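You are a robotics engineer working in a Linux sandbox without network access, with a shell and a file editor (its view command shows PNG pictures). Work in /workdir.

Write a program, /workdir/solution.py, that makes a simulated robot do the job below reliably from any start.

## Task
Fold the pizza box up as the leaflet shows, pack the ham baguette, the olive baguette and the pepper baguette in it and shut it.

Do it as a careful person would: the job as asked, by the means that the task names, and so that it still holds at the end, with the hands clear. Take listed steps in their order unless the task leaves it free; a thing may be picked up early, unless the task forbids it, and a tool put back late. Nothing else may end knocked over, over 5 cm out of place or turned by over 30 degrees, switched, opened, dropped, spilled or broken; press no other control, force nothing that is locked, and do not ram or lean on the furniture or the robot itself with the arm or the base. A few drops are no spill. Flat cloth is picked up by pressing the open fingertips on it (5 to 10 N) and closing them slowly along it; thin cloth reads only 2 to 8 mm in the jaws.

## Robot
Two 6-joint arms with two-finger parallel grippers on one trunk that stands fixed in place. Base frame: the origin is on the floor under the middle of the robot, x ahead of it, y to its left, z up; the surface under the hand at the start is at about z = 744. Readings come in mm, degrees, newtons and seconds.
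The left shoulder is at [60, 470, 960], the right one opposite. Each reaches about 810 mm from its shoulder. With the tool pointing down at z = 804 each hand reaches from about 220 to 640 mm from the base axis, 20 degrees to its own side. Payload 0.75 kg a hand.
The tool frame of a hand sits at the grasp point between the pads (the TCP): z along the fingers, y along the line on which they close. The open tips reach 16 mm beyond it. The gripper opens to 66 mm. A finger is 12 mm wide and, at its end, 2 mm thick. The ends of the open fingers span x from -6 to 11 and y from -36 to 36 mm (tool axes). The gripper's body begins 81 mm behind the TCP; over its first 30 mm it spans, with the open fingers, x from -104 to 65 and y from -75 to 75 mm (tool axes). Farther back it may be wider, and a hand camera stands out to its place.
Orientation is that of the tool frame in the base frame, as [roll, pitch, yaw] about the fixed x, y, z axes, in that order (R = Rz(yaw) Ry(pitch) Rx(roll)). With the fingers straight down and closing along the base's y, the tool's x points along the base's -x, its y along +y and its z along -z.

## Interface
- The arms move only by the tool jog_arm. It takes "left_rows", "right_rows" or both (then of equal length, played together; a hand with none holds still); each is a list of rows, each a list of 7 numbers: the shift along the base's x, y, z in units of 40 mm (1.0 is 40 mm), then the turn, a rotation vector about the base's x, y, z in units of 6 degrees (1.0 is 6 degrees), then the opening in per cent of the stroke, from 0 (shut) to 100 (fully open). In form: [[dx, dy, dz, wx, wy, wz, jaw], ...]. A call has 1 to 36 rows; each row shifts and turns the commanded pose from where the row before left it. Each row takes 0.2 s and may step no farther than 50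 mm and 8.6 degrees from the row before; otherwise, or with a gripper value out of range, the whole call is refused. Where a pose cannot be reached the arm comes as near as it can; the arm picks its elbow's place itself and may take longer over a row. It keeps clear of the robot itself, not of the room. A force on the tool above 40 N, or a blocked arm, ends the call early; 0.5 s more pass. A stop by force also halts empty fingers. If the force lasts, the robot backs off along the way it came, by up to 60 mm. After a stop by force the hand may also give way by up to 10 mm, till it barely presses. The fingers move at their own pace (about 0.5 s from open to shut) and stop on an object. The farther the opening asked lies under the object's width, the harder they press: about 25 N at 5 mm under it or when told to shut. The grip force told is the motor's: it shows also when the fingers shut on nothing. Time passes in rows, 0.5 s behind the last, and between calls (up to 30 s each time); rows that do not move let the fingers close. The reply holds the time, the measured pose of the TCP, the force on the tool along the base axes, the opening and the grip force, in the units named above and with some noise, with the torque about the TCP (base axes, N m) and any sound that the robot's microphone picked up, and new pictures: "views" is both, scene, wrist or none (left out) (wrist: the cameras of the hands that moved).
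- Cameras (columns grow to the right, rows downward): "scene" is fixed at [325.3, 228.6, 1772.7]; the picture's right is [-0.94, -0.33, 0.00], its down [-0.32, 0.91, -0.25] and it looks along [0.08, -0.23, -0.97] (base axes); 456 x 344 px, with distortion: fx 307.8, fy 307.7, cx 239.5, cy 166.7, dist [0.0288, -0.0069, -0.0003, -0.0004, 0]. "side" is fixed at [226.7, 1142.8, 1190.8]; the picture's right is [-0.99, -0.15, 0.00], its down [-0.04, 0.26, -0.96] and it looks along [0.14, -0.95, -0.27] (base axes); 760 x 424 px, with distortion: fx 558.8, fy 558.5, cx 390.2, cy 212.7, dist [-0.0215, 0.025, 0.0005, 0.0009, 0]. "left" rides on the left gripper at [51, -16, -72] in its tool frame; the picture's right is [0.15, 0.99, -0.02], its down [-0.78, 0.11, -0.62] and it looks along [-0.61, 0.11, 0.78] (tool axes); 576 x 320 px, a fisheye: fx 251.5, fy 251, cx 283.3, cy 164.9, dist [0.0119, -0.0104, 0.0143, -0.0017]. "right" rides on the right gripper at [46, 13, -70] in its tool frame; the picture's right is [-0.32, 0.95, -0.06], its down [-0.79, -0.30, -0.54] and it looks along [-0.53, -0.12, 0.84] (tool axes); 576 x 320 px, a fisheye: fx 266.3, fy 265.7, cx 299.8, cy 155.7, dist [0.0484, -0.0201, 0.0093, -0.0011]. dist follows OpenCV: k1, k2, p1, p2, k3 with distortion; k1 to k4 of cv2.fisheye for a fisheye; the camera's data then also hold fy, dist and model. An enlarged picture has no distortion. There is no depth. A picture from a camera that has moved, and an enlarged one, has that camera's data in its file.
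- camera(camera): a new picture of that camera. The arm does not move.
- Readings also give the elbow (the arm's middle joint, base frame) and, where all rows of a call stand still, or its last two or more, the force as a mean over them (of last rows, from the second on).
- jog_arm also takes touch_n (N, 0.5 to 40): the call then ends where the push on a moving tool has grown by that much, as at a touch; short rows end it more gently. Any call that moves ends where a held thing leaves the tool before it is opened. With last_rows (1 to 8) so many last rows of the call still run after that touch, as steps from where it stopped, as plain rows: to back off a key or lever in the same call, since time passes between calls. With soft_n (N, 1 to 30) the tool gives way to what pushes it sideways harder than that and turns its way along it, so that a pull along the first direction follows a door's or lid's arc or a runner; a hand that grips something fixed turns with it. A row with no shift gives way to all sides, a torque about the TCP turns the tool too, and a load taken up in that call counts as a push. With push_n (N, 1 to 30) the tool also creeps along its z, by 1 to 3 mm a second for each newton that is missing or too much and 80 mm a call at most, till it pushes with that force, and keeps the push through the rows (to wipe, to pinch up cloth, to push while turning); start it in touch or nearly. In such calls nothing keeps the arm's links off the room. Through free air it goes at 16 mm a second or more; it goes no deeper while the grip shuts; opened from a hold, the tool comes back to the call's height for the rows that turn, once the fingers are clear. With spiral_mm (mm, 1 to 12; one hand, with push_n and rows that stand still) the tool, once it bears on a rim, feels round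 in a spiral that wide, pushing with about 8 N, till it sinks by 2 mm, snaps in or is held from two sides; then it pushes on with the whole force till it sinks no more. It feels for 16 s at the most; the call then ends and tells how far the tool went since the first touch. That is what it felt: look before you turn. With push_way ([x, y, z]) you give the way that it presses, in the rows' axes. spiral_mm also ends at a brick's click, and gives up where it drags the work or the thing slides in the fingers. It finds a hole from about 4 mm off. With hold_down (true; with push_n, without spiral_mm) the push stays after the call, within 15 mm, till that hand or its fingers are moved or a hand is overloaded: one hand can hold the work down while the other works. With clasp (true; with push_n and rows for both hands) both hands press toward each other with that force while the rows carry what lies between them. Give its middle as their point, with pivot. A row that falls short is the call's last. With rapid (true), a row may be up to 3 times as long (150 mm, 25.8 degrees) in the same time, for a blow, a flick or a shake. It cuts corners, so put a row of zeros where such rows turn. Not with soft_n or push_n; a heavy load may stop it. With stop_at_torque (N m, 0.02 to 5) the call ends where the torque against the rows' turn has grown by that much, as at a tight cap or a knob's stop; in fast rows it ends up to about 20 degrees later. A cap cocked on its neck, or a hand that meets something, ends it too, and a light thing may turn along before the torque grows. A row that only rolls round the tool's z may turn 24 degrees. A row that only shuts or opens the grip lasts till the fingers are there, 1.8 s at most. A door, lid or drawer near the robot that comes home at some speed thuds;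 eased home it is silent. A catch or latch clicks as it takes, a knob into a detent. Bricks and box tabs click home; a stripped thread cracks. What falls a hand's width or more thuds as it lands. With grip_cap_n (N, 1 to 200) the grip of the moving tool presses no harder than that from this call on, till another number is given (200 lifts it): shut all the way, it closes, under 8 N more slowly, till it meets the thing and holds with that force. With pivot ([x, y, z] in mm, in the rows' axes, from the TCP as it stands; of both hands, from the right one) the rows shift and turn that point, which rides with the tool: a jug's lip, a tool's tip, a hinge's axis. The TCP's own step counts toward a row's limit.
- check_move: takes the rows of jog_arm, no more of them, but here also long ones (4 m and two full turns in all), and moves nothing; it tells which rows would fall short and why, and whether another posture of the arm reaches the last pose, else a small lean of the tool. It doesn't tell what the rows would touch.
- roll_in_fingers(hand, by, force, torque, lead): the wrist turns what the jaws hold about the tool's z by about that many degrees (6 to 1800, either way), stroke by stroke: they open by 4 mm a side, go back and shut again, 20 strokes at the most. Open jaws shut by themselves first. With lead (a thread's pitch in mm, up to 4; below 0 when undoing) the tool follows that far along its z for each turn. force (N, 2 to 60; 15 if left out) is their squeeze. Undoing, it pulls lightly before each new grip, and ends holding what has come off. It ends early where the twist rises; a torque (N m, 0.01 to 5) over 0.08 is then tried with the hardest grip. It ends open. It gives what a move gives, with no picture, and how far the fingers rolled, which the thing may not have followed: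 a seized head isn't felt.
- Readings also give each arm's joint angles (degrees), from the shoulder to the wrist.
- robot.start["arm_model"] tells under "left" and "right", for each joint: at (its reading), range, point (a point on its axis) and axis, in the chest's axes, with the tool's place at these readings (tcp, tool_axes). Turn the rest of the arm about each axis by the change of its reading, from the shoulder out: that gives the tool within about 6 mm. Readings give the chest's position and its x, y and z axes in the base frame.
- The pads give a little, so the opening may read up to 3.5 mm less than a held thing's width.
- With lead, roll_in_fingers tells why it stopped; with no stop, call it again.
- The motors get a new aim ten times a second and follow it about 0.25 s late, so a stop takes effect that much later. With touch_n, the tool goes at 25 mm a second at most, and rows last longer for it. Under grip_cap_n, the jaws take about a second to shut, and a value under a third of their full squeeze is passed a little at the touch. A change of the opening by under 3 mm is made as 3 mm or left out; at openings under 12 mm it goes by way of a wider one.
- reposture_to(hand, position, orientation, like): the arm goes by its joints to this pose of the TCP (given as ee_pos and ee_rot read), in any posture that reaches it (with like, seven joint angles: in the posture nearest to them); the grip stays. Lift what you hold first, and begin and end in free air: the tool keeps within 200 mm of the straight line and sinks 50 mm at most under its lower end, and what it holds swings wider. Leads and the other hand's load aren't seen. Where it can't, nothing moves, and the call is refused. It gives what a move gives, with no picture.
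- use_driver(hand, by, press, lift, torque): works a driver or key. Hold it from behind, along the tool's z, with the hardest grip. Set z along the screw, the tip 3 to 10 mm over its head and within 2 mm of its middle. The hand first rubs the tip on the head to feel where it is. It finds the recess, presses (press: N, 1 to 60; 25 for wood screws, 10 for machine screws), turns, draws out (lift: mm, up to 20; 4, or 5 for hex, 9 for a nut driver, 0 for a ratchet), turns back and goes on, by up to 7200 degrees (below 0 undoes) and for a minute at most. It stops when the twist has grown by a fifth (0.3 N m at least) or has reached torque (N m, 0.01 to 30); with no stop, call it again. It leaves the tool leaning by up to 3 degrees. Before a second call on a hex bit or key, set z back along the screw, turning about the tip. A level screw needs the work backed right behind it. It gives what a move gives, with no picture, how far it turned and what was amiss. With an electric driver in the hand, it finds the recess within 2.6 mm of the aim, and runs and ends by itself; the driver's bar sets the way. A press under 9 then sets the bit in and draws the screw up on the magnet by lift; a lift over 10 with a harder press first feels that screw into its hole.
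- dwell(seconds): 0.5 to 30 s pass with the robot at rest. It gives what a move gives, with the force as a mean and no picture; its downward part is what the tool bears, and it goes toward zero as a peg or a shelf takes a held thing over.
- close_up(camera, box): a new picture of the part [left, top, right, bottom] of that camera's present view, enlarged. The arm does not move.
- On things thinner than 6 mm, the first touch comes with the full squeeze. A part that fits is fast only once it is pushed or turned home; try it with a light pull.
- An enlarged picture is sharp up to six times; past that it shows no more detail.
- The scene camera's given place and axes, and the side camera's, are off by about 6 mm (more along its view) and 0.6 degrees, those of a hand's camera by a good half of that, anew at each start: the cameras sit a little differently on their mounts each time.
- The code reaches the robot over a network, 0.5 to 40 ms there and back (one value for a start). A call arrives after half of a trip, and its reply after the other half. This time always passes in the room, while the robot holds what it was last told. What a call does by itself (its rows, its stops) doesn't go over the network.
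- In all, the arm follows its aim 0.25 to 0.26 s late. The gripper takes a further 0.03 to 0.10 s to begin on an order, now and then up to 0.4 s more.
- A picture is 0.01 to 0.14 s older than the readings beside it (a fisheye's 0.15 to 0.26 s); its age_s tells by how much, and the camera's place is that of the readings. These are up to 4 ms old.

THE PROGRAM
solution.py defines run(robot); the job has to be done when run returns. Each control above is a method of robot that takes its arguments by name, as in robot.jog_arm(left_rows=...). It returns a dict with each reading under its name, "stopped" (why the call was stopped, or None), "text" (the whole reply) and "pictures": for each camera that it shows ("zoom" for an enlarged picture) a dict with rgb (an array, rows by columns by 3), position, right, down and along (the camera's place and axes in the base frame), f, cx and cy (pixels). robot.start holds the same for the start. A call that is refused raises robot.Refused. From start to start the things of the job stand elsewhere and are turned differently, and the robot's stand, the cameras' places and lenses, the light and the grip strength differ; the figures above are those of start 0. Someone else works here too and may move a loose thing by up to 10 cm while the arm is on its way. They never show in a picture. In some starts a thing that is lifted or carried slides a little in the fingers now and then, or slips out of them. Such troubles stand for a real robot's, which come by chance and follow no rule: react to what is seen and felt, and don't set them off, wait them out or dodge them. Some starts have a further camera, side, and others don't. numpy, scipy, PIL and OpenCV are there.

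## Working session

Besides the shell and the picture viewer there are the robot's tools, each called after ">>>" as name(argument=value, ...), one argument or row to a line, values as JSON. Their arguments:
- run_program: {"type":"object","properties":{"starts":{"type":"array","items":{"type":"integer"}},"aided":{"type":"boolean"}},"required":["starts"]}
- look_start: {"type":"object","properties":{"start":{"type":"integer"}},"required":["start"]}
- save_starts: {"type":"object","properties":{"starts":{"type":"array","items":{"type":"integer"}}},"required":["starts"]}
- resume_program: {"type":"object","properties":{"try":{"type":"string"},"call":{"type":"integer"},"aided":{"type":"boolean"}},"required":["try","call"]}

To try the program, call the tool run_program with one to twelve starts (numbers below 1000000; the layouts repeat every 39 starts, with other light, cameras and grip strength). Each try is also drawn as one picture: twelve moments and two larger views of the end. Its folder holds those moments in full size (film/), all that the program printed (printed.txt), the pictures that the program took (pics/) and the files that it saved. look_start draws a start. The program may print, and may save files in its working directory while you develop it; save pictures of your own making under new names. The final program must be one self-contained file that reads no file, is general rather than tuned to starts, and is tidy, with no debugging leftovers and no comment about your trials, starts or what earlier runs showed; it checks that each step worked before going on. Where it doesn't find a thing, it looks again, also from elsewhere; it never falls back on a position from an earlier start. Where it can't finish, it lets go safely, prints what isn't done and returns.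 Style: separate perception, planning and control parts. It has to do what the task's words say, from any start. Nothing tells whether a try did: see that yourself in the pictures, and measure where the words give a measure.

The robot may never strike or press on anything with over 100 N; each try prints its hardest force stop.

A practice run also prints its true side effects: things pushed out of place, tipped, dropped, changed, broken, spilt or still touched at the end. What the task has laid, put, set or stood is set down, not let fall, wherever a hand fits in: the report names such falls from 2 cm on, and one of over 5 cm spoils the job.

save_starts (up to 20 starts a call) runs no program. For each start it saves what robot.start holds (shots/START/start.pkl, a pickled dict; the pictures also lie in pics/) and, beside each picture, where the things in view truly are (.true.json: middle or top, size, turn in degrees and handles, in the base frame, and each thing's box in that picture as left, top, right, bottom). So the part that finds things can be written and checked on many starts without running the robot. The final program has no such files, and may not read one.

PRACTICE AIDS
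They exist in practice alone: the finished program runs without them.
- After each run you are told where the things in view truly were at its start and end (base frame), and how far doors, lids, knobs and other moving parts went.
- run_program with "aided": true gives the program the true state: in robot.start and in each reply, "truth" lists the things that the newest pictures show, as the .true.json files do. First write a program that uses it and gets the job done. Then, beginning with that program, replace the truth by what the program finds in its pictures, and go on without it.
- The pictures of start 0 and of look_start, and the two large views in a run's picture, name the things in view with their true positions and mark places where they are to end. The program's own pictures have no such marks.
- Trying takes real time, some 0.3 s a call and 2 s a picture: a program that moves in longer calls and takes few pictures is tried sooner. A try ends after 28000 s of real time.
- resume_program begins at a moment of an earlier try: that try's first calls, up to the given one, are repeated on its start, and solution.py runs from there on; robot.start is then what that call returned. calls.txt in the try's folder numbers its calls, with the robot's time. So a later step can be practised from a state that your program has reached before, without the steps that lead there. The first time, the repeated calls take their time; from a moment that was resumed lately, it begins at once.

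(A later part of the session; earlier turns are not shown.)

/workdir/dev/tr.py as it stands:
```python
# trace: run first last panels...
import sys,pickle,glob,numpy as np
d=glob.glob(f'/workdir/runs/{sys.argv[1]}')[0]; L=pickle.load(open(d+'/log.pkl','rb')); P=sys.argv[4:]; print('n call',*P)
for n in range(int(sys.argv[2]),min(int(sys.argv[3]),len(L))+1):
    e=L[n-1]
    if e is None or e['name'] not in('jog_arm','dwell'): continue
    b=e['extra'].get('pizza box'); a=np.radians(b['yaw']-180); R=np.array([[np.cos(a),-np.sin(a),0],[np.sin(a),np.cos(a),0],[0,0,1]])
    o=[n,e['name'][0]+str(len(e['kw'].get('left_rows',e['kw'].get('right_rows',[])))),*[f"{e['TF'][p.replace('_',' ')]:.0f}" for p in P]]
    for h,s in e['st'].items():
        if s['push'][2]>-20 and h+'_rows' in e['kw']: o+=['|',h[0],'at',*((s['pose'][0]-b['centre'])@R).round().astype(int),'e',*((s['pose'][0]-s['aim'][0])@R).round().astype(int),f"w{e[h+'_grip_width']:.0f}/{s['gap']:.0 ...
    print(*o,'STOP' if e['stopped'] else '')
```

```bash
cd /workdir && ./part 058_start10 150 270 170; ./py dev/tr.py 058_start10 206 266 front rim inner near_front_ear far_front_ear near far | cut -c1-170
```

```text
154 s157/159 r89/91 d 0 -1 -4 0 near back ear:-18/-11
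 plan far front ear P=1 0.8s 2.2 [ 314. -160.] 10 left sc0.4 [112. 119.] hold [ 0. -66.] [0.1 0.7]
159 s196/200 l142/148 r81/97 d 0 -1 -4 0 near back ear:-15/-11
163 crease t300 box=314,-157,10 Rs=80 Ls=84 Rfe=76 Lfe=140 | -2 0 1 w42 g0 p0
170 s155/158 l109/112 r52/76 d 0 0 -4 0 
 fold far front ear: 80 (4) true 82
170 s157/159 l117/119 r61/85 d 0 0 -4 0 
== 170 raising the front wall
 plan front P=1 0.5s 0.7 [ 313. -158.] 10 left sc0.3 [ 14. 171.] hold [ 25. -33.] [0.1 0.7]
175 s140/142 l72/72 d 0 0 -4 0 
188 s110/114 l76/79 d 0 -1 -4 0 front:38/27 rim:6/23 inner:6/1
 fold front: 28 (16) true 27 rim 13/23 inner 13/1
 fold far front ear: 80 (4) true 82
 fold near front ear: 87 (2) true 76
188 s122/125 l112/115 d 0 -1 -4 0 rim:12/23 inner:12/1
== 188 locking the front wall
 plan front P=1 0.1s 9.5 [ 315. -157.] 10 left sc0.5 [-15. 232.] hold [ 91.5 -60. ] [0. 0.]
190 s212/215 d 0 -1 -4 0 rim:12/23 inner:12/1
192 room 3s 0,2,-2 -4,-0,0 151 h-2,-1,1 o-1,-1,0 p-0,0,1
 plan front P=229 0.6s 5.8 [ 387. -134.] -44 left sc0.4 [-15. 224.] hold [ 91.5 -60. ] [0. 0.]
196 s135/138 r31/34 d 0 -1 -4 0 rim:12/23 inner:12/1
201 s151/168 r37/45 d 0 0 -4 0 rim:11/23 inner:11/1
 plan front P=1 0.1s 3.6 [ 386. -132.] -43 left sc0.9 [-15. 229.] hold [ 91.5 -60. ] [0. 0.]
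206 s149/166 l97/98 r49/62 d 0 -1 -4 0 rim:11/23 inner:11/1
212 crease t387 box=386,-133,-42 Rs=84 Ls=90 Rfe=101 Lfe=90 fw=90 wt=66 iw=9 | 1 -5 6 w19 g2 p16
 # 221 ['stopped in row 3 (left hand): the force on the tool passed its limit at 40 N']
Trouble in locking the front wall: stopped in row 3 (left hand): the force on the tool passed its limit at 40 N
224 see False s82/127 d 25 22 -4 -1 front:90/63 rim:90/53 inner:66/2 far front ear:80/88 near:78/87 near front ear:76/86
226 s123/124 d 1 -1 -4 0 front:90/63 rim:90/53 inner:66/2 far front ear:80/88 near:78/87 near front ear:76/86
228 room 4s -8,-10,-3 -4,-1,0 151 h-2,-1,1 o-1,-1,0 p-0,0,1
232 s122/123 l0/0 r0/0 d 1 -1 -4 0 front:90/63 rim:90/53 inner:66/2 far:94/91 far front ear:80/88 near:78/87 near front ear:76/86
 fold front: 47 (3) true 63 rim 87/53 inner 87/2
 fold rim: 105 (3) true 53
 fold inner: 95 (4) true 2
 fold far front ear: 89 (2) true 88
 fold near front ear: 92 (3) true 86
236 s122/123 l70/75 d 0 -1 -4 0 front:90/51 rim:90/47 inner:95/1 far:94/91 far front ear:80/88 near:78/86 near front ear:76/84
 fold front: 49 (10) true 51 rim 92/47 inner 92/1
 fold far front ear: 88 (6) true 88
 fold near front ear: 88 (3) true 84
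236 s174/176 l141/146 d 0 -1 -4 0 front:48/51 rim:93/47 inner:92/1 far back ear:-41/-38 near:78/86 near front ear:76/84
 plan front P=1 0.1s 4.7 [ 362. -156.] -41 left sc0.4 [-15. 136.] hold [ 91.5 -30. ] [0. 0.]
238 s189/191 d 0 -1 -4 0 front:48/51 rim:93/47 inner:92/1 near:78/86 near front ear:76/84
240 room 4s -2,2,-2 -4,-1,0 151 h-2,-1,1 o-1,-1,0 p-0,0,1
 plan front P=253 0.9s 3.4 [ 338. -132.] -14 left sc0.1 [ 15. 136.] hold [ 91.5 -60. ] [0. 0.]
244 s178/180 r44/50 d 0 -1 -4 0 front:48/51 rim:93/47 inner:93/1 near:80/86 near front ear:76/84
249 s199/204 r46/51 d 0 -2 -4 0 rim:93/47 inner:93/1 near:81/86 near front ear:75/84
 plan front P=1 0.1s 2.3 [ 341. -132.] -14 left sc0.6 [ 15. 138.] hold [ 91.5 -60. ] [0. 0.]
254 s157/162 l89/115 r67/71 d 0 -2 -4 0 rim:93/47 inner:93/1 near:81/86 near front ear:75/84
260 crease t475 box=338,-138,-12 Rfe=104 Lfe=114 wt=46 iw=1 | -1 9 -6 w20 g0 p16
 # 262 ['stopped in row 2 (left hand): the force on the tool passed its limit at 40 N']
Trouble in locking the front wall: stopped in row 2 (left hand): the force on the tool passed its limit at 40 N
 # 264 ['heard: thud, thud, thud, thud']
265 see False s0/160 d -122 -912 670 135 front:85/60 rim:88/45 inner:6/1 near front ear:75/84
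268 see False s0/160 d -122 -912 670 135 front:85/60 rim:88/45 inner:6/1 near front ear:75/84
n call front rim inner near_front_ear far_front_ear near far
207 j11 23 23 1 75 82 78 89 | r at 91 -62 11 e 1 0 -1 w2/0 g33 p 0 0 -12 
208 j33 87 37 5 90 89 78 90 | l at -13 115 62 e 1 -4 2 w66/66 g0 p 0 -5 -3 | r at 91 -60 11 e 1 0 -1 w2/0 g33 p 0 5 -12 
209 j4 91 43 7 97 90 79 90 | l at -14 101 58 e 0 -2 0 w43/43 g0 p 0 -5 -6 | r at 91 -60 11 e 1 0 -1 w2/0 g33 p 0 5 -12 
210 j2 91 56 11 99 90 82 90 | l at -14 94 53 e 0 -3 1 w34/34 g0 p 0 -4 -9 | r at 91 -60 11 e 1 0 -1 w2/0 g32 p 0 4 -12 
211 j1 90 65 10 101 90 84 90 | l at -14 87 52 e 1 -6 3 w22/21 g2 p 0 -2 -12 | r at 91 -60 11 e 1 0 -1 w2/0 g33 p 0 2 -12 
212 j1 90 66 9 101 90 84 90 | l at -13 88 52 e 1 -5 6 w19/20 g2 p 0 0 -16 | r at 91 -60 11 e 1 0 -1 w2/0 g33 p 0 0 -12 
213 j1 90 66 9 101 90 84 90 | l at -13 88 52 e 1 -5 6 w19/20 g2 p 0 0 -14 
214 j1 90 67 9 100 90 84 90 | l at -13 89 52 e 1 -4 6 w19/20 g2 p 0 0 -18 
215 j1 90 67 9 100 90 84 90 
216 d0 90 67 9 100 90 84 90 
217 j2 86 74 8 94 89 85 90 | l at -13 84 53 e 2 1 12 w35/36 g0 p 0 1 -7 | r at 91 -61 11 e 1 0 -1 w2/0 g33 p 0 -1 -12 
218 j2 89 74 8 98 90 86 90 | l at -13 81 52 e 6 -1 21 w36/34 g0 p 0 4 -7 | r at 91 -61 11 e 2 -1 -1 w2/0 g33 p 0 -4 -12 
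219 j2 90 78 8 98 90 87 91 | l at -14 82 50 e 7 0 26 w29/28 g1 p 0 4 -3 | r at 92 -60 11 e 3 -1 -1 w2/0 g33 p 0 -4 -12 
220 j2 90 86 9 97 90 89 91 | l at -13 84 48 e 8 -1 29 w24/22 g4 p 0 3 -1 | r at 92 -60 10 e 3 -1 -2 w2/0 g32 p 0 -3 -12 
221 j3 90 86 8 92 90 89 91 | l at -11 81 49 e 12 0 43 w29/28 g1 p 0 0 0 | r at 91 -61 11 e 4 -1 -1 w2/0 g33 p 0 0 -12 STOP
222 j8 63 53 2 86 88 87 91 | l at -12 116 89 e -2 1 -6 w39/39 g0 p 0 0 0 | r at 97 -32 56 e 0 -2 -3 w36/36 g0 p 0 0 0 
223 j21 63 53 2 86 88 87 91 | l at -435 576 269 e -1 2 -5 w65/66 g0 p 0 0 0 | r at 305 -278 272 e -1 0 -2 w64/66 g0 p 0 0 0 
229 d0 63 53 2 86 88 87 91 
233 j16 51 47 1 84 88 86 91 | l at -121 104 137 e -1 -1 -2 w65/66 g0 p 0 0 0 | r at 195 -150 272 e -3 -4 -2 w64/66 g0 p 0 0 0 
234 d0 51 47 1 84 88 86 91 
237 j17 51 47 1 84 88 86 91 | l at -434 573 269 e 0 -2 -5 w65/66 g0 p 0 0 0 | r at 303 -279 272 e -4 -2 -2 w64/66 g0 p 0 0 0 
241 j10 51 47 1 84 88 86 91 | l at -324 450 270 e -5 1 -4 w65/66 g0 p 0 0 0 | r at 93 -33 70 e 0 -1 -1 w36/36 g0 p 0 0 0 
242 d0 51 47 1 84 88 86 91 
245 j14 51 47 1 84 88 86 90 | r at 91 -33 24 e 0 -2 -2 w2/0 g33 p 0 0 0 
246 j8 51 47 1 84 88 86 91 | r at 90 -34 73 e 0 -2 -1 w36/36 g0 p 0 0 0 
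247 d0 51 47 1 84 88 86 91 
250 j27 51 47 1 84 88 86 91 | l at 17 135 58 e 0 -1 0 w13/14 g0 p 0 0 0 | r at 93 -64 56 e 1 -2 -1 w36/36 g0 p 0 0 0 
251 d0 51 47 1 84 88 86 91 
255 j11 51 47 1 84 87 86 90 | r at 94 -61 10 e -2 1 -2 w2/0 g33 p 0 0 -12 
256 j16 91 46 1 94 97 84 92 | l at 24 118 8 e 6 16 -6 w32/33 g0 p 0 6 1 | r at 93 -61 7 e 2 -4 -2 w2/0 g33 p 0 -6 -12 
257 j8 90 46 1 93 91 85 92 | l at 22 120 31 e -4 11 -20 w43/44 g0 p 0 -5 -6 | r at 94 -61 5 e 1 -4 -2 w2/0 g33 p 0 5 -12 
258 j2 91 46 1 103 113 84 91 | l at 21 114 36 e 0 12 -14 w33/35 g0 p 0 -4 -9 | r at 93 -62 9 e 2 -5 -2 w2/0 g33 p 0 4 -12 
259 j1 91 46 1 103 113 84 90 | l at 19 107 38 e -1 9 -10 w20/21 g0 p 0 -2 -12 | r at 92 -62 10 e 2 -5 -2 w2/0 g33 p 0 2 -12 
260 j1 91 46 1 104 114 84 90 | l at 19 107 38 e 0 9 -6 w20/20 g0 p 0 0 -16 | r at 92 -62 10 e 2 -5 -2 w2/0 g33 p 0 0 -12 
261 d0 92 46 1 103 114 84 90 
262 j2 91 46 1 99 108 84 90 | l at 20 115 37 e 6 19 -3 w35/36 g0 p 0 1 -7 | r at 93 -61 10 e 8 -13 -2 w2/0 g33 p 0 -1 -12 STOP
263 j8 60 45 1 84 88 84 90 | l at 17 137 48 e -3 1 -5 w45/45 g0 p 0 0 0 | r at 88 -47 24 e -2 2 -2 w36/36 g0 p 0 0 0 
264 j28 60 45 1 84 88 84 90 | l at 156 156 943 e 2 -3 -5 w66/66 g0 p 0 0 0 | r at 737 1125 945 e 1 -1 -3 w64/66 g0 p 0 0 0 
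```

```bash
cd /workdir && cat src/a_kin.py; cat src/e_plan.py
```

```text
import re
from contextlib import suppress
from dataclasses import dataclass, field, replace
from functools import cached_property
from itertools import compress, permutations, product
from random import random

import cv2
import numpy as np
from scipy.ndimage import map_coordinates
from scipy.optimize import least_squares
from scipy.spatial.distance import cdist
from scipy.spatial.transform import Rotation

# ======================================================================================
# Geometry and kinematics (millimetres and degrees throughout)
# ======================================================================================

HANDS = ("left", "right")
UP = np.array([0.0, 0.0, 1.0])
DOWN = np.diag([-1.0, 1.0, -1.0])
FLANGE = np.array([[0.0, 0.0, 1.0], [0.0, 1.0, 0.0], [-1.0, 0.0, 0.0]])
UPPER_ARM = np.array([60.0, 0.0, 300.0])
FOREARM = 300.0
HAND = 199.8
TIP = 16.0
STROKE = 66.0
JOINT_LOW = np.array([-120.0, -70.0, 26.0, -168.0, 16.0, -168.0])
JOINT_HIGH = np.array([120.0, 67.0, 160.0, 168.0, 121.0, 168.0])


def vec(*values):
    return np.array(values, float)


def unit(v):
    return v / np.maximum(np.linalg.norm(v, axis=-1, keepdims=True), 1e-12)


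def sin(angle):
    return np.sin(np.radians(angle))


def cos(angle):
    return np.cos(np.radians(angle))


def atan2(y, x):
    return np.degrees(np.arctan2(y, x))


def wrap(angle, period=360.0):
    return (angle + period / 2) % period - period / 2


def rx(angle):
    c, s = cos(angle), sin(angle)
    return np.array([[1, 0, 0], [0, c, -s], [0, s, c]])


def ry(angle):
    c, s = cos(angle), sin(angle)
    return np.array([[c, 0, s], [0, 1, 0], [-s, 0, c]])


def rz(angle):
    c, s = cos(angle), sin(angle)
    return np.array([[c, -s, 0], [s, c, 0], [0, 0, 1]])


def turn(rotvec):
    """Rotation matrix of a rotation vector."""
    return cv2.Rodrigues(np.radians(np.asarray(rotvec, float)))[0]


def turn_of(matrix):
    """Rotation vector of a rotation matrix."""
    return np.degrees(Rotation.from_matrix(matrix).as_rotvec())


def lean(heading, tilt):
    """Rotation that swings a downward tool's tip by `tilt` towards `heading`."""
    return turn(tilt * vec(sin(heading), -cos(heading), 0))


class Chain:
    """Kinematics of one six-joint arm."""

    def __init__(self, shoulder):
        self.shoulder = np.asarray(shoulder, float)

    def frames(self, q):
        """Points on and directions of the joint axes, then the TCP's place and axes."""
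        r0 = rz(q[0])
        elbow = self.shoulder + r0 @ ry(q[1]) @ UPPER_ARM
        r2 = r0 @ ry(q[1] + q[2] - 90)
        wrist = elbow + FOREARM * r2[:, 0]
        r4 = r2 @ rx(q[3]) @ ry(q[4])
        points = np.array([self.shoulder, self.shoulder, elbow, wrist, wrist, wrist])
        axes = np.array([UP, r0[:, 1], r0[:, 1], r2[:, 0], r4[:, 1], r4[:, 0]])
        return points, axes, wrist + HAND * r4[:, 0], r4 @ rx(q[5]) @ FLANGE

    def pose(self, q):
        return self.frames(q)[2:]

    def jacobian(self, q):
        points, axes, tcp, _ = self.frames(q)
        return np.c_[np.radians(np.cross(axes, tcp - points)), axes].T

    def gravity(self, q):
        """Approximate torque of the arm's own weight on each joint."""
        points, axes, tcp, rot = self.frames(q)
        masses = ((0.79, points[1] + 0.69 * (points[2] - points[1]), 2),
                  (0.73, points[2] + 0.62 * (points[3] - points[2]), 3),
                  (0.72, tcp + rot @ vec(-10, 0, -100), 6))
        torque = np.zeros(6)
        for mass, centre, n in masses:
            arm = centre - points[:n]
            torque[:n] += 9.81e-3 * mass * (arm[:, 0] * axes[:n, 1] - arm[:, 1] * axes[:n, 0])
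        return torque

    def joints(self, tcp, rot):
        """Joint angles (elbow up, wrist bent down) for any number of poses; NaN if out of reach."""
        wrist = tcp - HAND * rot[..., 2] - self.shoulder
        upper, span = np.linalg.norm(UPPER_ARM), np.linalg.norm(wrist, axis=-1)
        span = np.where((span > 60) & (span < upper + FOREARM - 0.5), span, np.nan)
        crook = atan2(UPPER_ARM[0], UPPER_ARM[2])
        rise = np.degrees(np.arccos((upper ** 2 + span ** 2 - FOREARM ** 2) / (2 * upper * span)))
        bend = np.degrees(np.arccos((upper ** 2 + FOREARM ** 2 - span ** 2) / (2 * upper * FOREARM)))
        q0 = atan2(wrist[..., 1], wrist[..., 0])
        q1 = 90 - atan2(wrist[..., 2], np.hypot(wrist[..., 0], wrist[..., 1])) - rise - crook
        q2 = 180 - bend + crook
        c0, s0, c2, s2 = (f(a)[..., None] for a in (q0, q1 + q2 - 90) for f in (cos, sin))
        x, y, z = np.moveaxis(rot @ FLANGE.T, -2, 0)
        x, y = c0 * x + s0 * y, c0 * y - s0 * x
        x, z = c2 * x - s2 * z, s2 * x + c2 * z
        q4 = atan2(np.hypot(x[..., 1], x[..., 2]), x[..., 0])
        return np.stack([q0, q1, q2, atan2(y[..., 0], -z[..., 0]), q4, atan2(x[..., 1], x[..., 2])], -1)

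    def bones(self, q):
        """Points along the forearm and on into the hand."""
        points, _, tcp, _ = self.frames(q)
        return np.r_[np.linspace(points[2], points[3], 9), np.linspace(points[3], tcp, 6)[1:3]]

    def tip_pose(self, q):
        tcp, rot = self.pose(q)
        return tcp + TIP * rot[:, 2], rot

    def solve(self, tip, rot):
        return self.joints(tip - TIP * rot[..., 2], rot)


# The hand's rail, motor, bracket and camera, as blocks in tool axes from between the fingertips.
HAND_PARTS = np.array([[[-30, -75, -121], [30, 75, -97]], [[-33, -33, -250], [33, 33, -121]],
                       [[-104, -22, -158], [-30, 22, -108]], [[30, -28, -115], [66, 28, -78]]], float)


def finger_size(depth):
    """Half the width, and the thickness, of a finger so far behind its tip."""
    return np.minimum(6 + 0.35 * depth, 27), np.minimum(2 + 0.43 * depth, 26)


def finger_points(gap, depths):
    return np.array([(sx * finger_size(d)[0], sy * (gap / 2 + finger_size(d)[1]), -d)
                     for d in depths for sx in (-1, 1) for sy in (-1, 1)])


BODY_POINTS = np.array([corner for part in HAND_PARTS for corner in product(*part.T)]
                       + [(x, y, -97) for x in (-30, 30) for y in (-40, 0, 40)]
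                       + [(x, y, -185) for x in (-33, 33) for y in (-33, 33)] + [(0, -75, -97), (0, 75, -97)])
SHUT_HAND, OPEN_HAND = (np.r_[finger_points(gap, (0, 15, 32, 57)), BODY_POINTS] for gap in (0, STROKE))


def hand_points(tips, rots, gaps):
    """Points on the hand's surface, for each of several poses."""
    shapes = SHUT_HAND + (OPEN_HAND - SHUT_HAND) * (gaps / STROKE)[:, None, None]
    return tips[:, None] + shapes @ rots.transpose(0, 2, 1)


def hand_distance(points, tips, rots, gaps, spared=0.0):
    """Distance of points from the hand in each of several poses; the `spared` end of the fingers is left out."""
    x, y, z = np.moveaxis((points - tips[:, None]) @ rots, -1, 0)
    width, thickness = finger_size(np.maximum(-z, 0))
    beyond = np.abs(y) - gaps[:, None] / 2
    distance = np.maximum.reduce([np.abs(x) - width, -beyond, beyond - thickness, z + spared, -97 - z])
    for low, high in HAND_PARTS:
        faces = [np.maximum(a - v, v - b) for v, a, b in zip((x, y, z), low, high)]
        distance = np.minimum(distance, np.maximum.reduce(faces))
    return distance


# ======================================================================================
# Planning: the choice of hands, strokes, the box's place, and routes through the air
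# ======================================================================================


def penalty(margin, comfortable):
    """Nothing for a comfortable margin, rising to 3 as it shrinks, and endless where there is none."""
    return np.where(margin >= 0, 3 * np.clip(1 - margin / comfortable, 0, 1) ** 2, np.inf)


def posture_cost(q):
    """Cost of joint paths (..., keys, 6) that come near the joints' limits or the wrist's dead point."""
    margins = np.minimum(q - JOINT_LOW, JOINT_HIGH - q).min(-2)
    jump = np.abs(np.diff(q, axis=-2)).max((-1, -2), initial=0)
    return penalty(margins, vec(5, 7, 5, 20, 14, 10)).sum(-1) + penalty(60 - jump, 35)


def spared_points(touches):
    return np.concatenate([np.full(len(points), 97.0 * (name in touches)) for name, points in SURFACES.items()])


@dataclass
class Room:
    """What stands round the box, and the outline of the table as far as it is known."""
    tall: list
    low: list
    table: Block

    @property
    def blocks(self):
        return self.tall + self.low

    def clearance(self, points):
        return np.minimum.reduce([block.distance(points) for block in self.blocks])

    def inset(self, points):
        return -self.table.distance(points)


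@dataclass
class Plan:
    cost: float = np.inf
    box: Box = None
    hands: tuple = ()
    strokes: tuple = ()

    def __lt__(self, other):
        return self.cost < other.cost


class Planner:
    """Picks among the variants of a stroke, for the box where it stands or where it could be slid to.

    `places` gives the cost of sliding it to each; `whim` lets chance choose among variants that are about as good.
    """

    def __init__(self, chains, room, box, places=None, whim=0.0):
        self.chains, self.room, self.box, self.whim = chains, room, box, whim
        self.slides = places or {box: 0.0}
        self.places = list(self.slides)
        self.rots = np.array([place.rot for place in self.places])
        self.origins = np.array([place.origin for place in self.places])
        self.surfaces = {}

    def surface(self, folds):
        tag = tuple(folds.items())
        if tag not in self.surfaces:
            self.surfaces[tag] = self.box.at_origin().folded(folds).surface()
        return self.surfaces[tag]

    def heading(self, hand):
        x, y, _ = self.box.local(self.chains[hand].shoulder)
        return atan2(-y, -x)

    def everywhere(self, points, which=slice(None)):
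        return self.origins[which, None] + points @ self.rots[which].transpose(0, 2, 1)

    def cost(self, hand, stroke, surfaces=None):
        """Cost of a stroke for one hand, at each place."""
        tips, rots, gaps = stroke.poses()
        cost = posture_cost(self.chains[hand].solve(self.everywhere(tips), self.rots[:, None] @ rots))
        good = np.isfinite(cost)
        if not good.any():
            return cost
        points = hand_points(tips, rots, gaps)
        if surfaces is None:
            surfaces = np.array([self.surface(key.folds) for key in stroke.keys])
        card = hand_distance(surfaces, tips, rots, gaps, spared_points(stroke.touches))
        card = np.where(surfaces[..., 2] > CARD, card, np.inf).min()
        cost += stroke.cost + self.whim * random() + penalty(card - 3, 10) + penalty(points[:, 8:, 2].min() - 4, 6)
        if np.isfinite(cost).any():
            cost[good] += 2 * penalty(self.room.clearance(self.everywhere(points.reshape(-1, 3), good)).min(1) + 2, 20)
            on_table = points[[key.mark == "table" for key in stroke.keys], :4].reshape(-1, 3)
            cost[good] += penalty(self.room.inset(self.everywhere(on_table, good)).min(1, initial=99) - 2, 10)
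        return cost

    def place_cost(self, states):
        """Cost of sliding the box to each place, and of its raised panels coming near other things there."""
        before, raised = (self.everywhere(points[::5]) for points in (self.surface({}), states[states[:, 2] > 3 * CARD]))
        margins = [block.distance(raised).min(1) - block.distance(before).min(1, initial=0) for block in self.room.blocks]
        return list(self.slides.values()) + penalty(np.min(margins, axis=0) + 2, 12)

    def with_holder(self, strokes, make_holds):
        """The best stroke for one hand together with a hold for the other."""
        states = np.unique(np.concatenate([self.surface(key.folds) for key in strokes[0].keys]).round(), axis=0)
        place_cost, best = self.place_cost(states), Plan()
        every_state = np.array([self.surface(key.folds) for key in strokes[0].keys[::2]])
        for worker, holder in (HANDS, HANDS[::-1]):
            works = sorted(((self.cost(worker, s) + place_cost, s) for s in strokes), key=lambda w: w[0].min())
            if works[0][0].min() >= best.cost:
                continue
            holds = [(self.cost(holder, h, every_state), h) for h in make_holds(self.box.at_origin(), self.heading(holder))]
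            holds = [(cost, h) for cost, h in holds if np.isfinite(cost).any()]
            if not holds:
                continue
            hold_costs = np.array([cost for cost, _ in holds])
            held = Stroke([h.keys[0] for _, h in holds], ()).poses()
            for cost, stroke in works[:40]:
                if cost.min() >= best.cost:
                    break
                twist = np.cross(stroke.load[0] - held[0], stroke.load[1])[:, 2]
                pair = penalty(hands_apart(stroke.poses(), held) - 6, 22) + 1.8 * penalty(1500 - np.abs(twist), 1500)
                total = cost + hold_costs + pair[:, None]
                for h in np.argsort(total.min(1))[:30]:
                    plan = Plan(total[h].min(), self.places[total[h].argmin()], (worker, holder), (stroke, holds[h][1]))
                    if plan < best:
                        best = min(best, replace(plan, cost=plan.cost + penalty(self.arms_apart(plan) - 88, 25)))
        return best

    def arms_apart(self, plan):
        """The least distance between the middles of the two arms, in a plan's two strokes."""
        bones = []
        for hand, stroke in zip(plan.hands, plan.strokes):
            chain, (tips, rots, _) = self.chains[hand], Stroke(in_base_frame(stroke.keys, plan.box), ()).poses()
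            bones.append(np.concatenate([chain.bones(q) for q in chain.solve(tips, rots)]))
        return cdist(*bones).min()

    def in_turn(self, parts, hands):
        """The best stroke of each part, for hands that work clear of each other."""
        states = np.concatenate([self.surface(key.folds) for strokes in parts for key in strokes[0].keys])
        costs = [np.array([self.cost(hand, s) for s in strokes]) for hand, strokes in zip(hands, parts)]
        total = self.place_cost(states) + sum(cost.min(0) for cost in costs)
        p = total.argmin()
        return Plan(total[p], self.places[p], hands, [strokes[cost[:, p].argmin()] for strokes, cost in zip(parts, costs)])

    def for_packing(self, loaf, slot):
        """The best way for either hand to lay a baguette across the box at `slot`."""
        room = replace(self.room, low=[])
        anywhere, best = Planner(self.chains, room, self.box, self.slides), Plan()
        place_cost = self.place_cost(self.surface({}))
        for pitch, hand in product((0, -10, 10, -19, 19, -26, 26, -33, 33, -40, 40), HANDS):
            put_pitch = np.clip(0.6 * pitch, -16, 16)
            for put in loaf_grips(vec(0, slot), 0, put_pitch, 48):
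                costs = anywhere.cost(hand, put) + place_cost
                place = self.places[costs.argmin()]
                there = Planner(self.chains, room, place, whim=self.whim)
                for pick in loaf_grips(place.local(loaf[:3]), loaf[3] - place.yaw, pitch, 60):
                    if costs.min() + pick.cost < best.cost:
                        for stroke in carry_strokes(pick, put, pitch - put_pitch):
                            cost = there.cost(hand, stroke)[0] + place_cost[costs.argmin()]
                            best = min(best, Plan(cost, place, (hand,), (stroke,)))
        return best

    def for_sliding(self):
        """The hand and the hold, on a wall if one stands, that suit all the places."""
        options = []
        for hand in HANDS:
            for hold in wall_grips(self.box.at_origin()) or hold_strokes(self.box, self.heading(hand)):
                key = hold.keys[0]
                q = self.chains[hand].solve(self.everywhere(key.tip[None])[:, 0], self.rots @ key.rot)
                cost = self.cost(hand, hold).max() + posture_cost(q) + 4 * key.rot[2, 2] + np.linalg.norm(key.tip) / 200
                options.append((cost, hand, hold))
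        cost, hand, hold = min(options, key=lambda option: option[0])
        if not np.isfinite(cost):
            raise Trouble("no hand can slide the box")
        return hand, hold


def hands_apart(moving, standing):
    """For each standing pose of one hand, its least distance from the other hand in all its moving poses."""
    one = hand_distance(hand_points(*standing).reshape(-1, 3), *moving).min(0).reshape(len(standing[0]), -1)
    return np.minimum(one.min(1), hand_distance(hand_points(*moving).reshape(-1, 3), *standing).min(1))


def places_within_sliding(box, room, fineness, nudge):
    """Places on the table that the box can be slid to, with the cost of each.

    They are free ones or, given a `nudge`, those where it has to shift a loose thing by at most so much.
    """
    shape = box.at_origin().surface()

    def clearances(moves, thinning=1):
        points = posed(shape[::thinning], np.r_[box.origin, box.yaw] + moves)
        return np.stack([block.distance(points).min(-1) for block in room.blocks], -1)

    swings = np.arange(-63, 64, 9 / fineness) if box.standing() else [0]
    moves = grid(np.arange(-144, 145, 12 / fineness), np.arange(-96, 241, 24 / fineness), [0], swings)
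    moves = moves[(room.inset(box.origin + moves[:, :3]) > min(45, room.inset(box.origin) - 1))
                  & (np.abs(box.yaw + moves[:, 3]) < max(45, abs(box.yaw) + 1))]
    first = clearances(np.zeros(4))
    least = np.minimum([8 / fineness - nudge * block.loose for block in room.blocks], first - 0.1)
    last = np.concatenate([clearances(some, 5) for some in np.array_split(moves, 40)])
    moves = moves[(last > least).all(1) & (last.min(1) < (4 if nudge else np.inf))]
    moves = moves[::len(moves) // 2500 + 1]
    on_way = np.min([clearances(part * moves) for part in np.linspace(1, 0, 12, endpoint=False)], axis=0)
    free, risk = (on_way > least - 2).all(1), (np.minimum(first, 20) - on_way).max(1, initial=0) / 20
    costs = 1 + np.linalg.norm(moves[:, :2], axis=1) / 150 + np.abs(moves[:, 3]) / 50 + 2 * risk ** 2
    return {Box(box.origin + move[:3], box.yaw + move[3], box.folds): cost for move, cost in zip(moves[free], costs[free])}


def in_base_frame(keys, box):
    return [replace(key, tip=box.at(*key.tip), rot=box.rot @ key.rot, push=box.rot @ key.push) for key in keys]


class Route:
    """An arm's way through the air, row by row, by straight lines in its joints."""

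    def __init__(self, chain, corners, gaps):
        self.joints = [corners[0]]
        for a, b in zip(corners, corners[1:]):
            rates = np.array([chain.jacobian(a + t * (b - a)) @ (b - a) for t in (0, 0.5, 1)]).reshape(3, 2, 3)
            rows = int(max((np.linalg.norm(rates, axis=2) / (42, 7.6)).max(), np.abs(b - a).max() / 11)) + 1
            self.joints += list(np.linspace(a, b, rows + 1)[1:])
        frames = [chain.frames(q) for q in self.joints]
        self.gaps = np.linspace(*gaps, len(frames))
        self.rots = np.array([frame[3] for frame in frames])
        self.tips = np.array([frame[2] for frame in frames]) + TIP * self.rots[:, :, 2]
        self.bones = np.array([chain.bones(q) for q in self.joints])
        self.points = hand_points(self.tips, self.rots, self.gaps)

    def distance(self, points, rows=slice(None)):
        """Least distance of points (the same for all rows, or a set for each) from hand and forearm."""
        hand = hand_distance(points, self.tips[rows], self.rots[rows], self.gaps[rows]).min(1)
        forearm = np.linalg.norm(points[..., None, ::2, :] - self.bones[rows, :9, None], axis=-1).min((1, 2)) - 35
        return np.minimum(hand, forearm)


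def crowding(clearances, wanted):
    """Cost of a way that comes nearer to something than `wanted`, and nearer than its own ends do."""
    rows = np.arange(len(clearances))
    allowed = np.minimum(wanted, np.minimum(clearances[0] + 2 * rows, clearances[-1] + 2 * rows[::-1]))
    return 2 * (allowed - clearances).max() + 200 * np.any(clearances < np.minimum(allowed, 4) - 1)


def parked(hand, outwards=-12):
    return vec(outwards if hand == "left" else -outwards, -8, 105, 0, 70, 0)


def viewpoints(chain, room, box, targets, distances):
    """Joint angles at which a hand, well clear of everything, has one of the targets beyond its fingertips."""
    rots = np.array([lean(heading, tilt) @ rz(twist) @ DOWN
                     for heading, tilt, twist in product(range(0, 360, 45), (12, 36), range(0, 360, 30))])
    sights = rots @ vec(-0.5, 0, 0.87)
    rots, sights = rots[sights[:, 2] < -0.7], sights[sights[:, 2] < -0.7]
    tips = np.concatenate([target - distance * sights for target, distance in product(targets, distances)])
    rots = np.resize(rots, (len(tips), 3, 3))
    q = chain.solve(tips, rots)
    q, tips, rots = (v[posture_cost(q[:, None]) < 0.5] for v in (q, tips, rots))
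    gaps = np.full(len(q), STROKE)
    return q[np.minimum(room.clearance(hand_points(tips, rots, gaps)).min(1),
                        hand_distance(box.surface()[::2], tips, rots, gaps).min(1)) > 45]


def most_varied(postures, first, count):
    """Postures that differ most from each other, in an order that keeps the way short."""
    chosen, tour = [first], [first]
    for _ in range(min(count, len(postures))):
        chosen.append(postures[np.linalg.norm((postures[:, None] - chosen) * (2, 2, 2, 1, 1, 0.3), axis=2).min(1).argmax()])
    while len(chosen) > 1:
        tour.append(chosen.pop(1 + np.abs(chosen[1:] - tour[-1]).max(1).argmin()))
    return tour[1:]


def plan_routes(chains, room, box, starts, goals):
    """Rows of (joints, gap) that take the hands from their starts to their goals, each a (joints, gap)."""
    card, options = box.surface(), []
    card = card[card[:, 2] > box.origin[2] + CARD] if max(box.folds.values()) > 10 else card[::8]
    for hand in HANDS:
        (a, from_gap), (b, to_gap) = starts[hand], goals.get(hand, starts[hand])
        rise, back = vec(0, -1, 0, 0, 0, 0), vec(0, -1, 1, 0, 0, 0)
        detours = [[]] + [[a + up * rise + near * back, b + up * rise + near * back]
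                          for up, near in ((5, 0), (12, 0), (24, 0), (40, 0), (10, 15), (20, 30))]
        detours += [[a + up * rise, parked(hand), b + up * rise] for up in (10, 30)]
        routes = [Route(chains[hand], [a, *detour, b], (from_gap, to_gap))
                  for detour in (detours if hand in goals else [[]])]
        costs = [crowding(np.minimum.reduce([r.distance(card), room.clearance(r.points).min(1),
                                             r.points[..., 2].min(1) - box.origin[2]]), 25) for r in routes]
        options.append(sorted(zip(costs, routes), key=lambda option: option[0] + len(option[1].joints)))
    best = np.inf, None
    for (cost_a, a), (cost_b, b) in product(*options):
        for waits in ((0, 0), (0, len(a.joints) // 2), (len(b.joints) // 2, 0), (0, len(a.joints)), (len(b.joints), 0)):
            length = max(waits[0] + len(a.joints), waits[1] + len(b.joints))
            if cost_a + cost_b + length >= best[0]:
                continue
            i, j = (np.clip(np.arange(length) - wait, 0, len(r.joints) - 1) for wait, r in zip(waits, (a, b)))
            apart = np.minimum.reduce([a.distance(b.points[j], i), b.distance(a.points[i], j),
                                       [cdist(*bones).min() - 80 for bones in zip(a.bones[i], b.bones[j])]])
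            cost = cost_a + cost_b + length + crowding(apart, 30)
            if cost < best[0]:
                best = cost, {hand: [(r.joints[k], r.gaps[k]) for k in rows[1:]]
                              for hand, r, rows in zip(HANDS, (a, b), (i, j)) if hand in goals}
    return best
```

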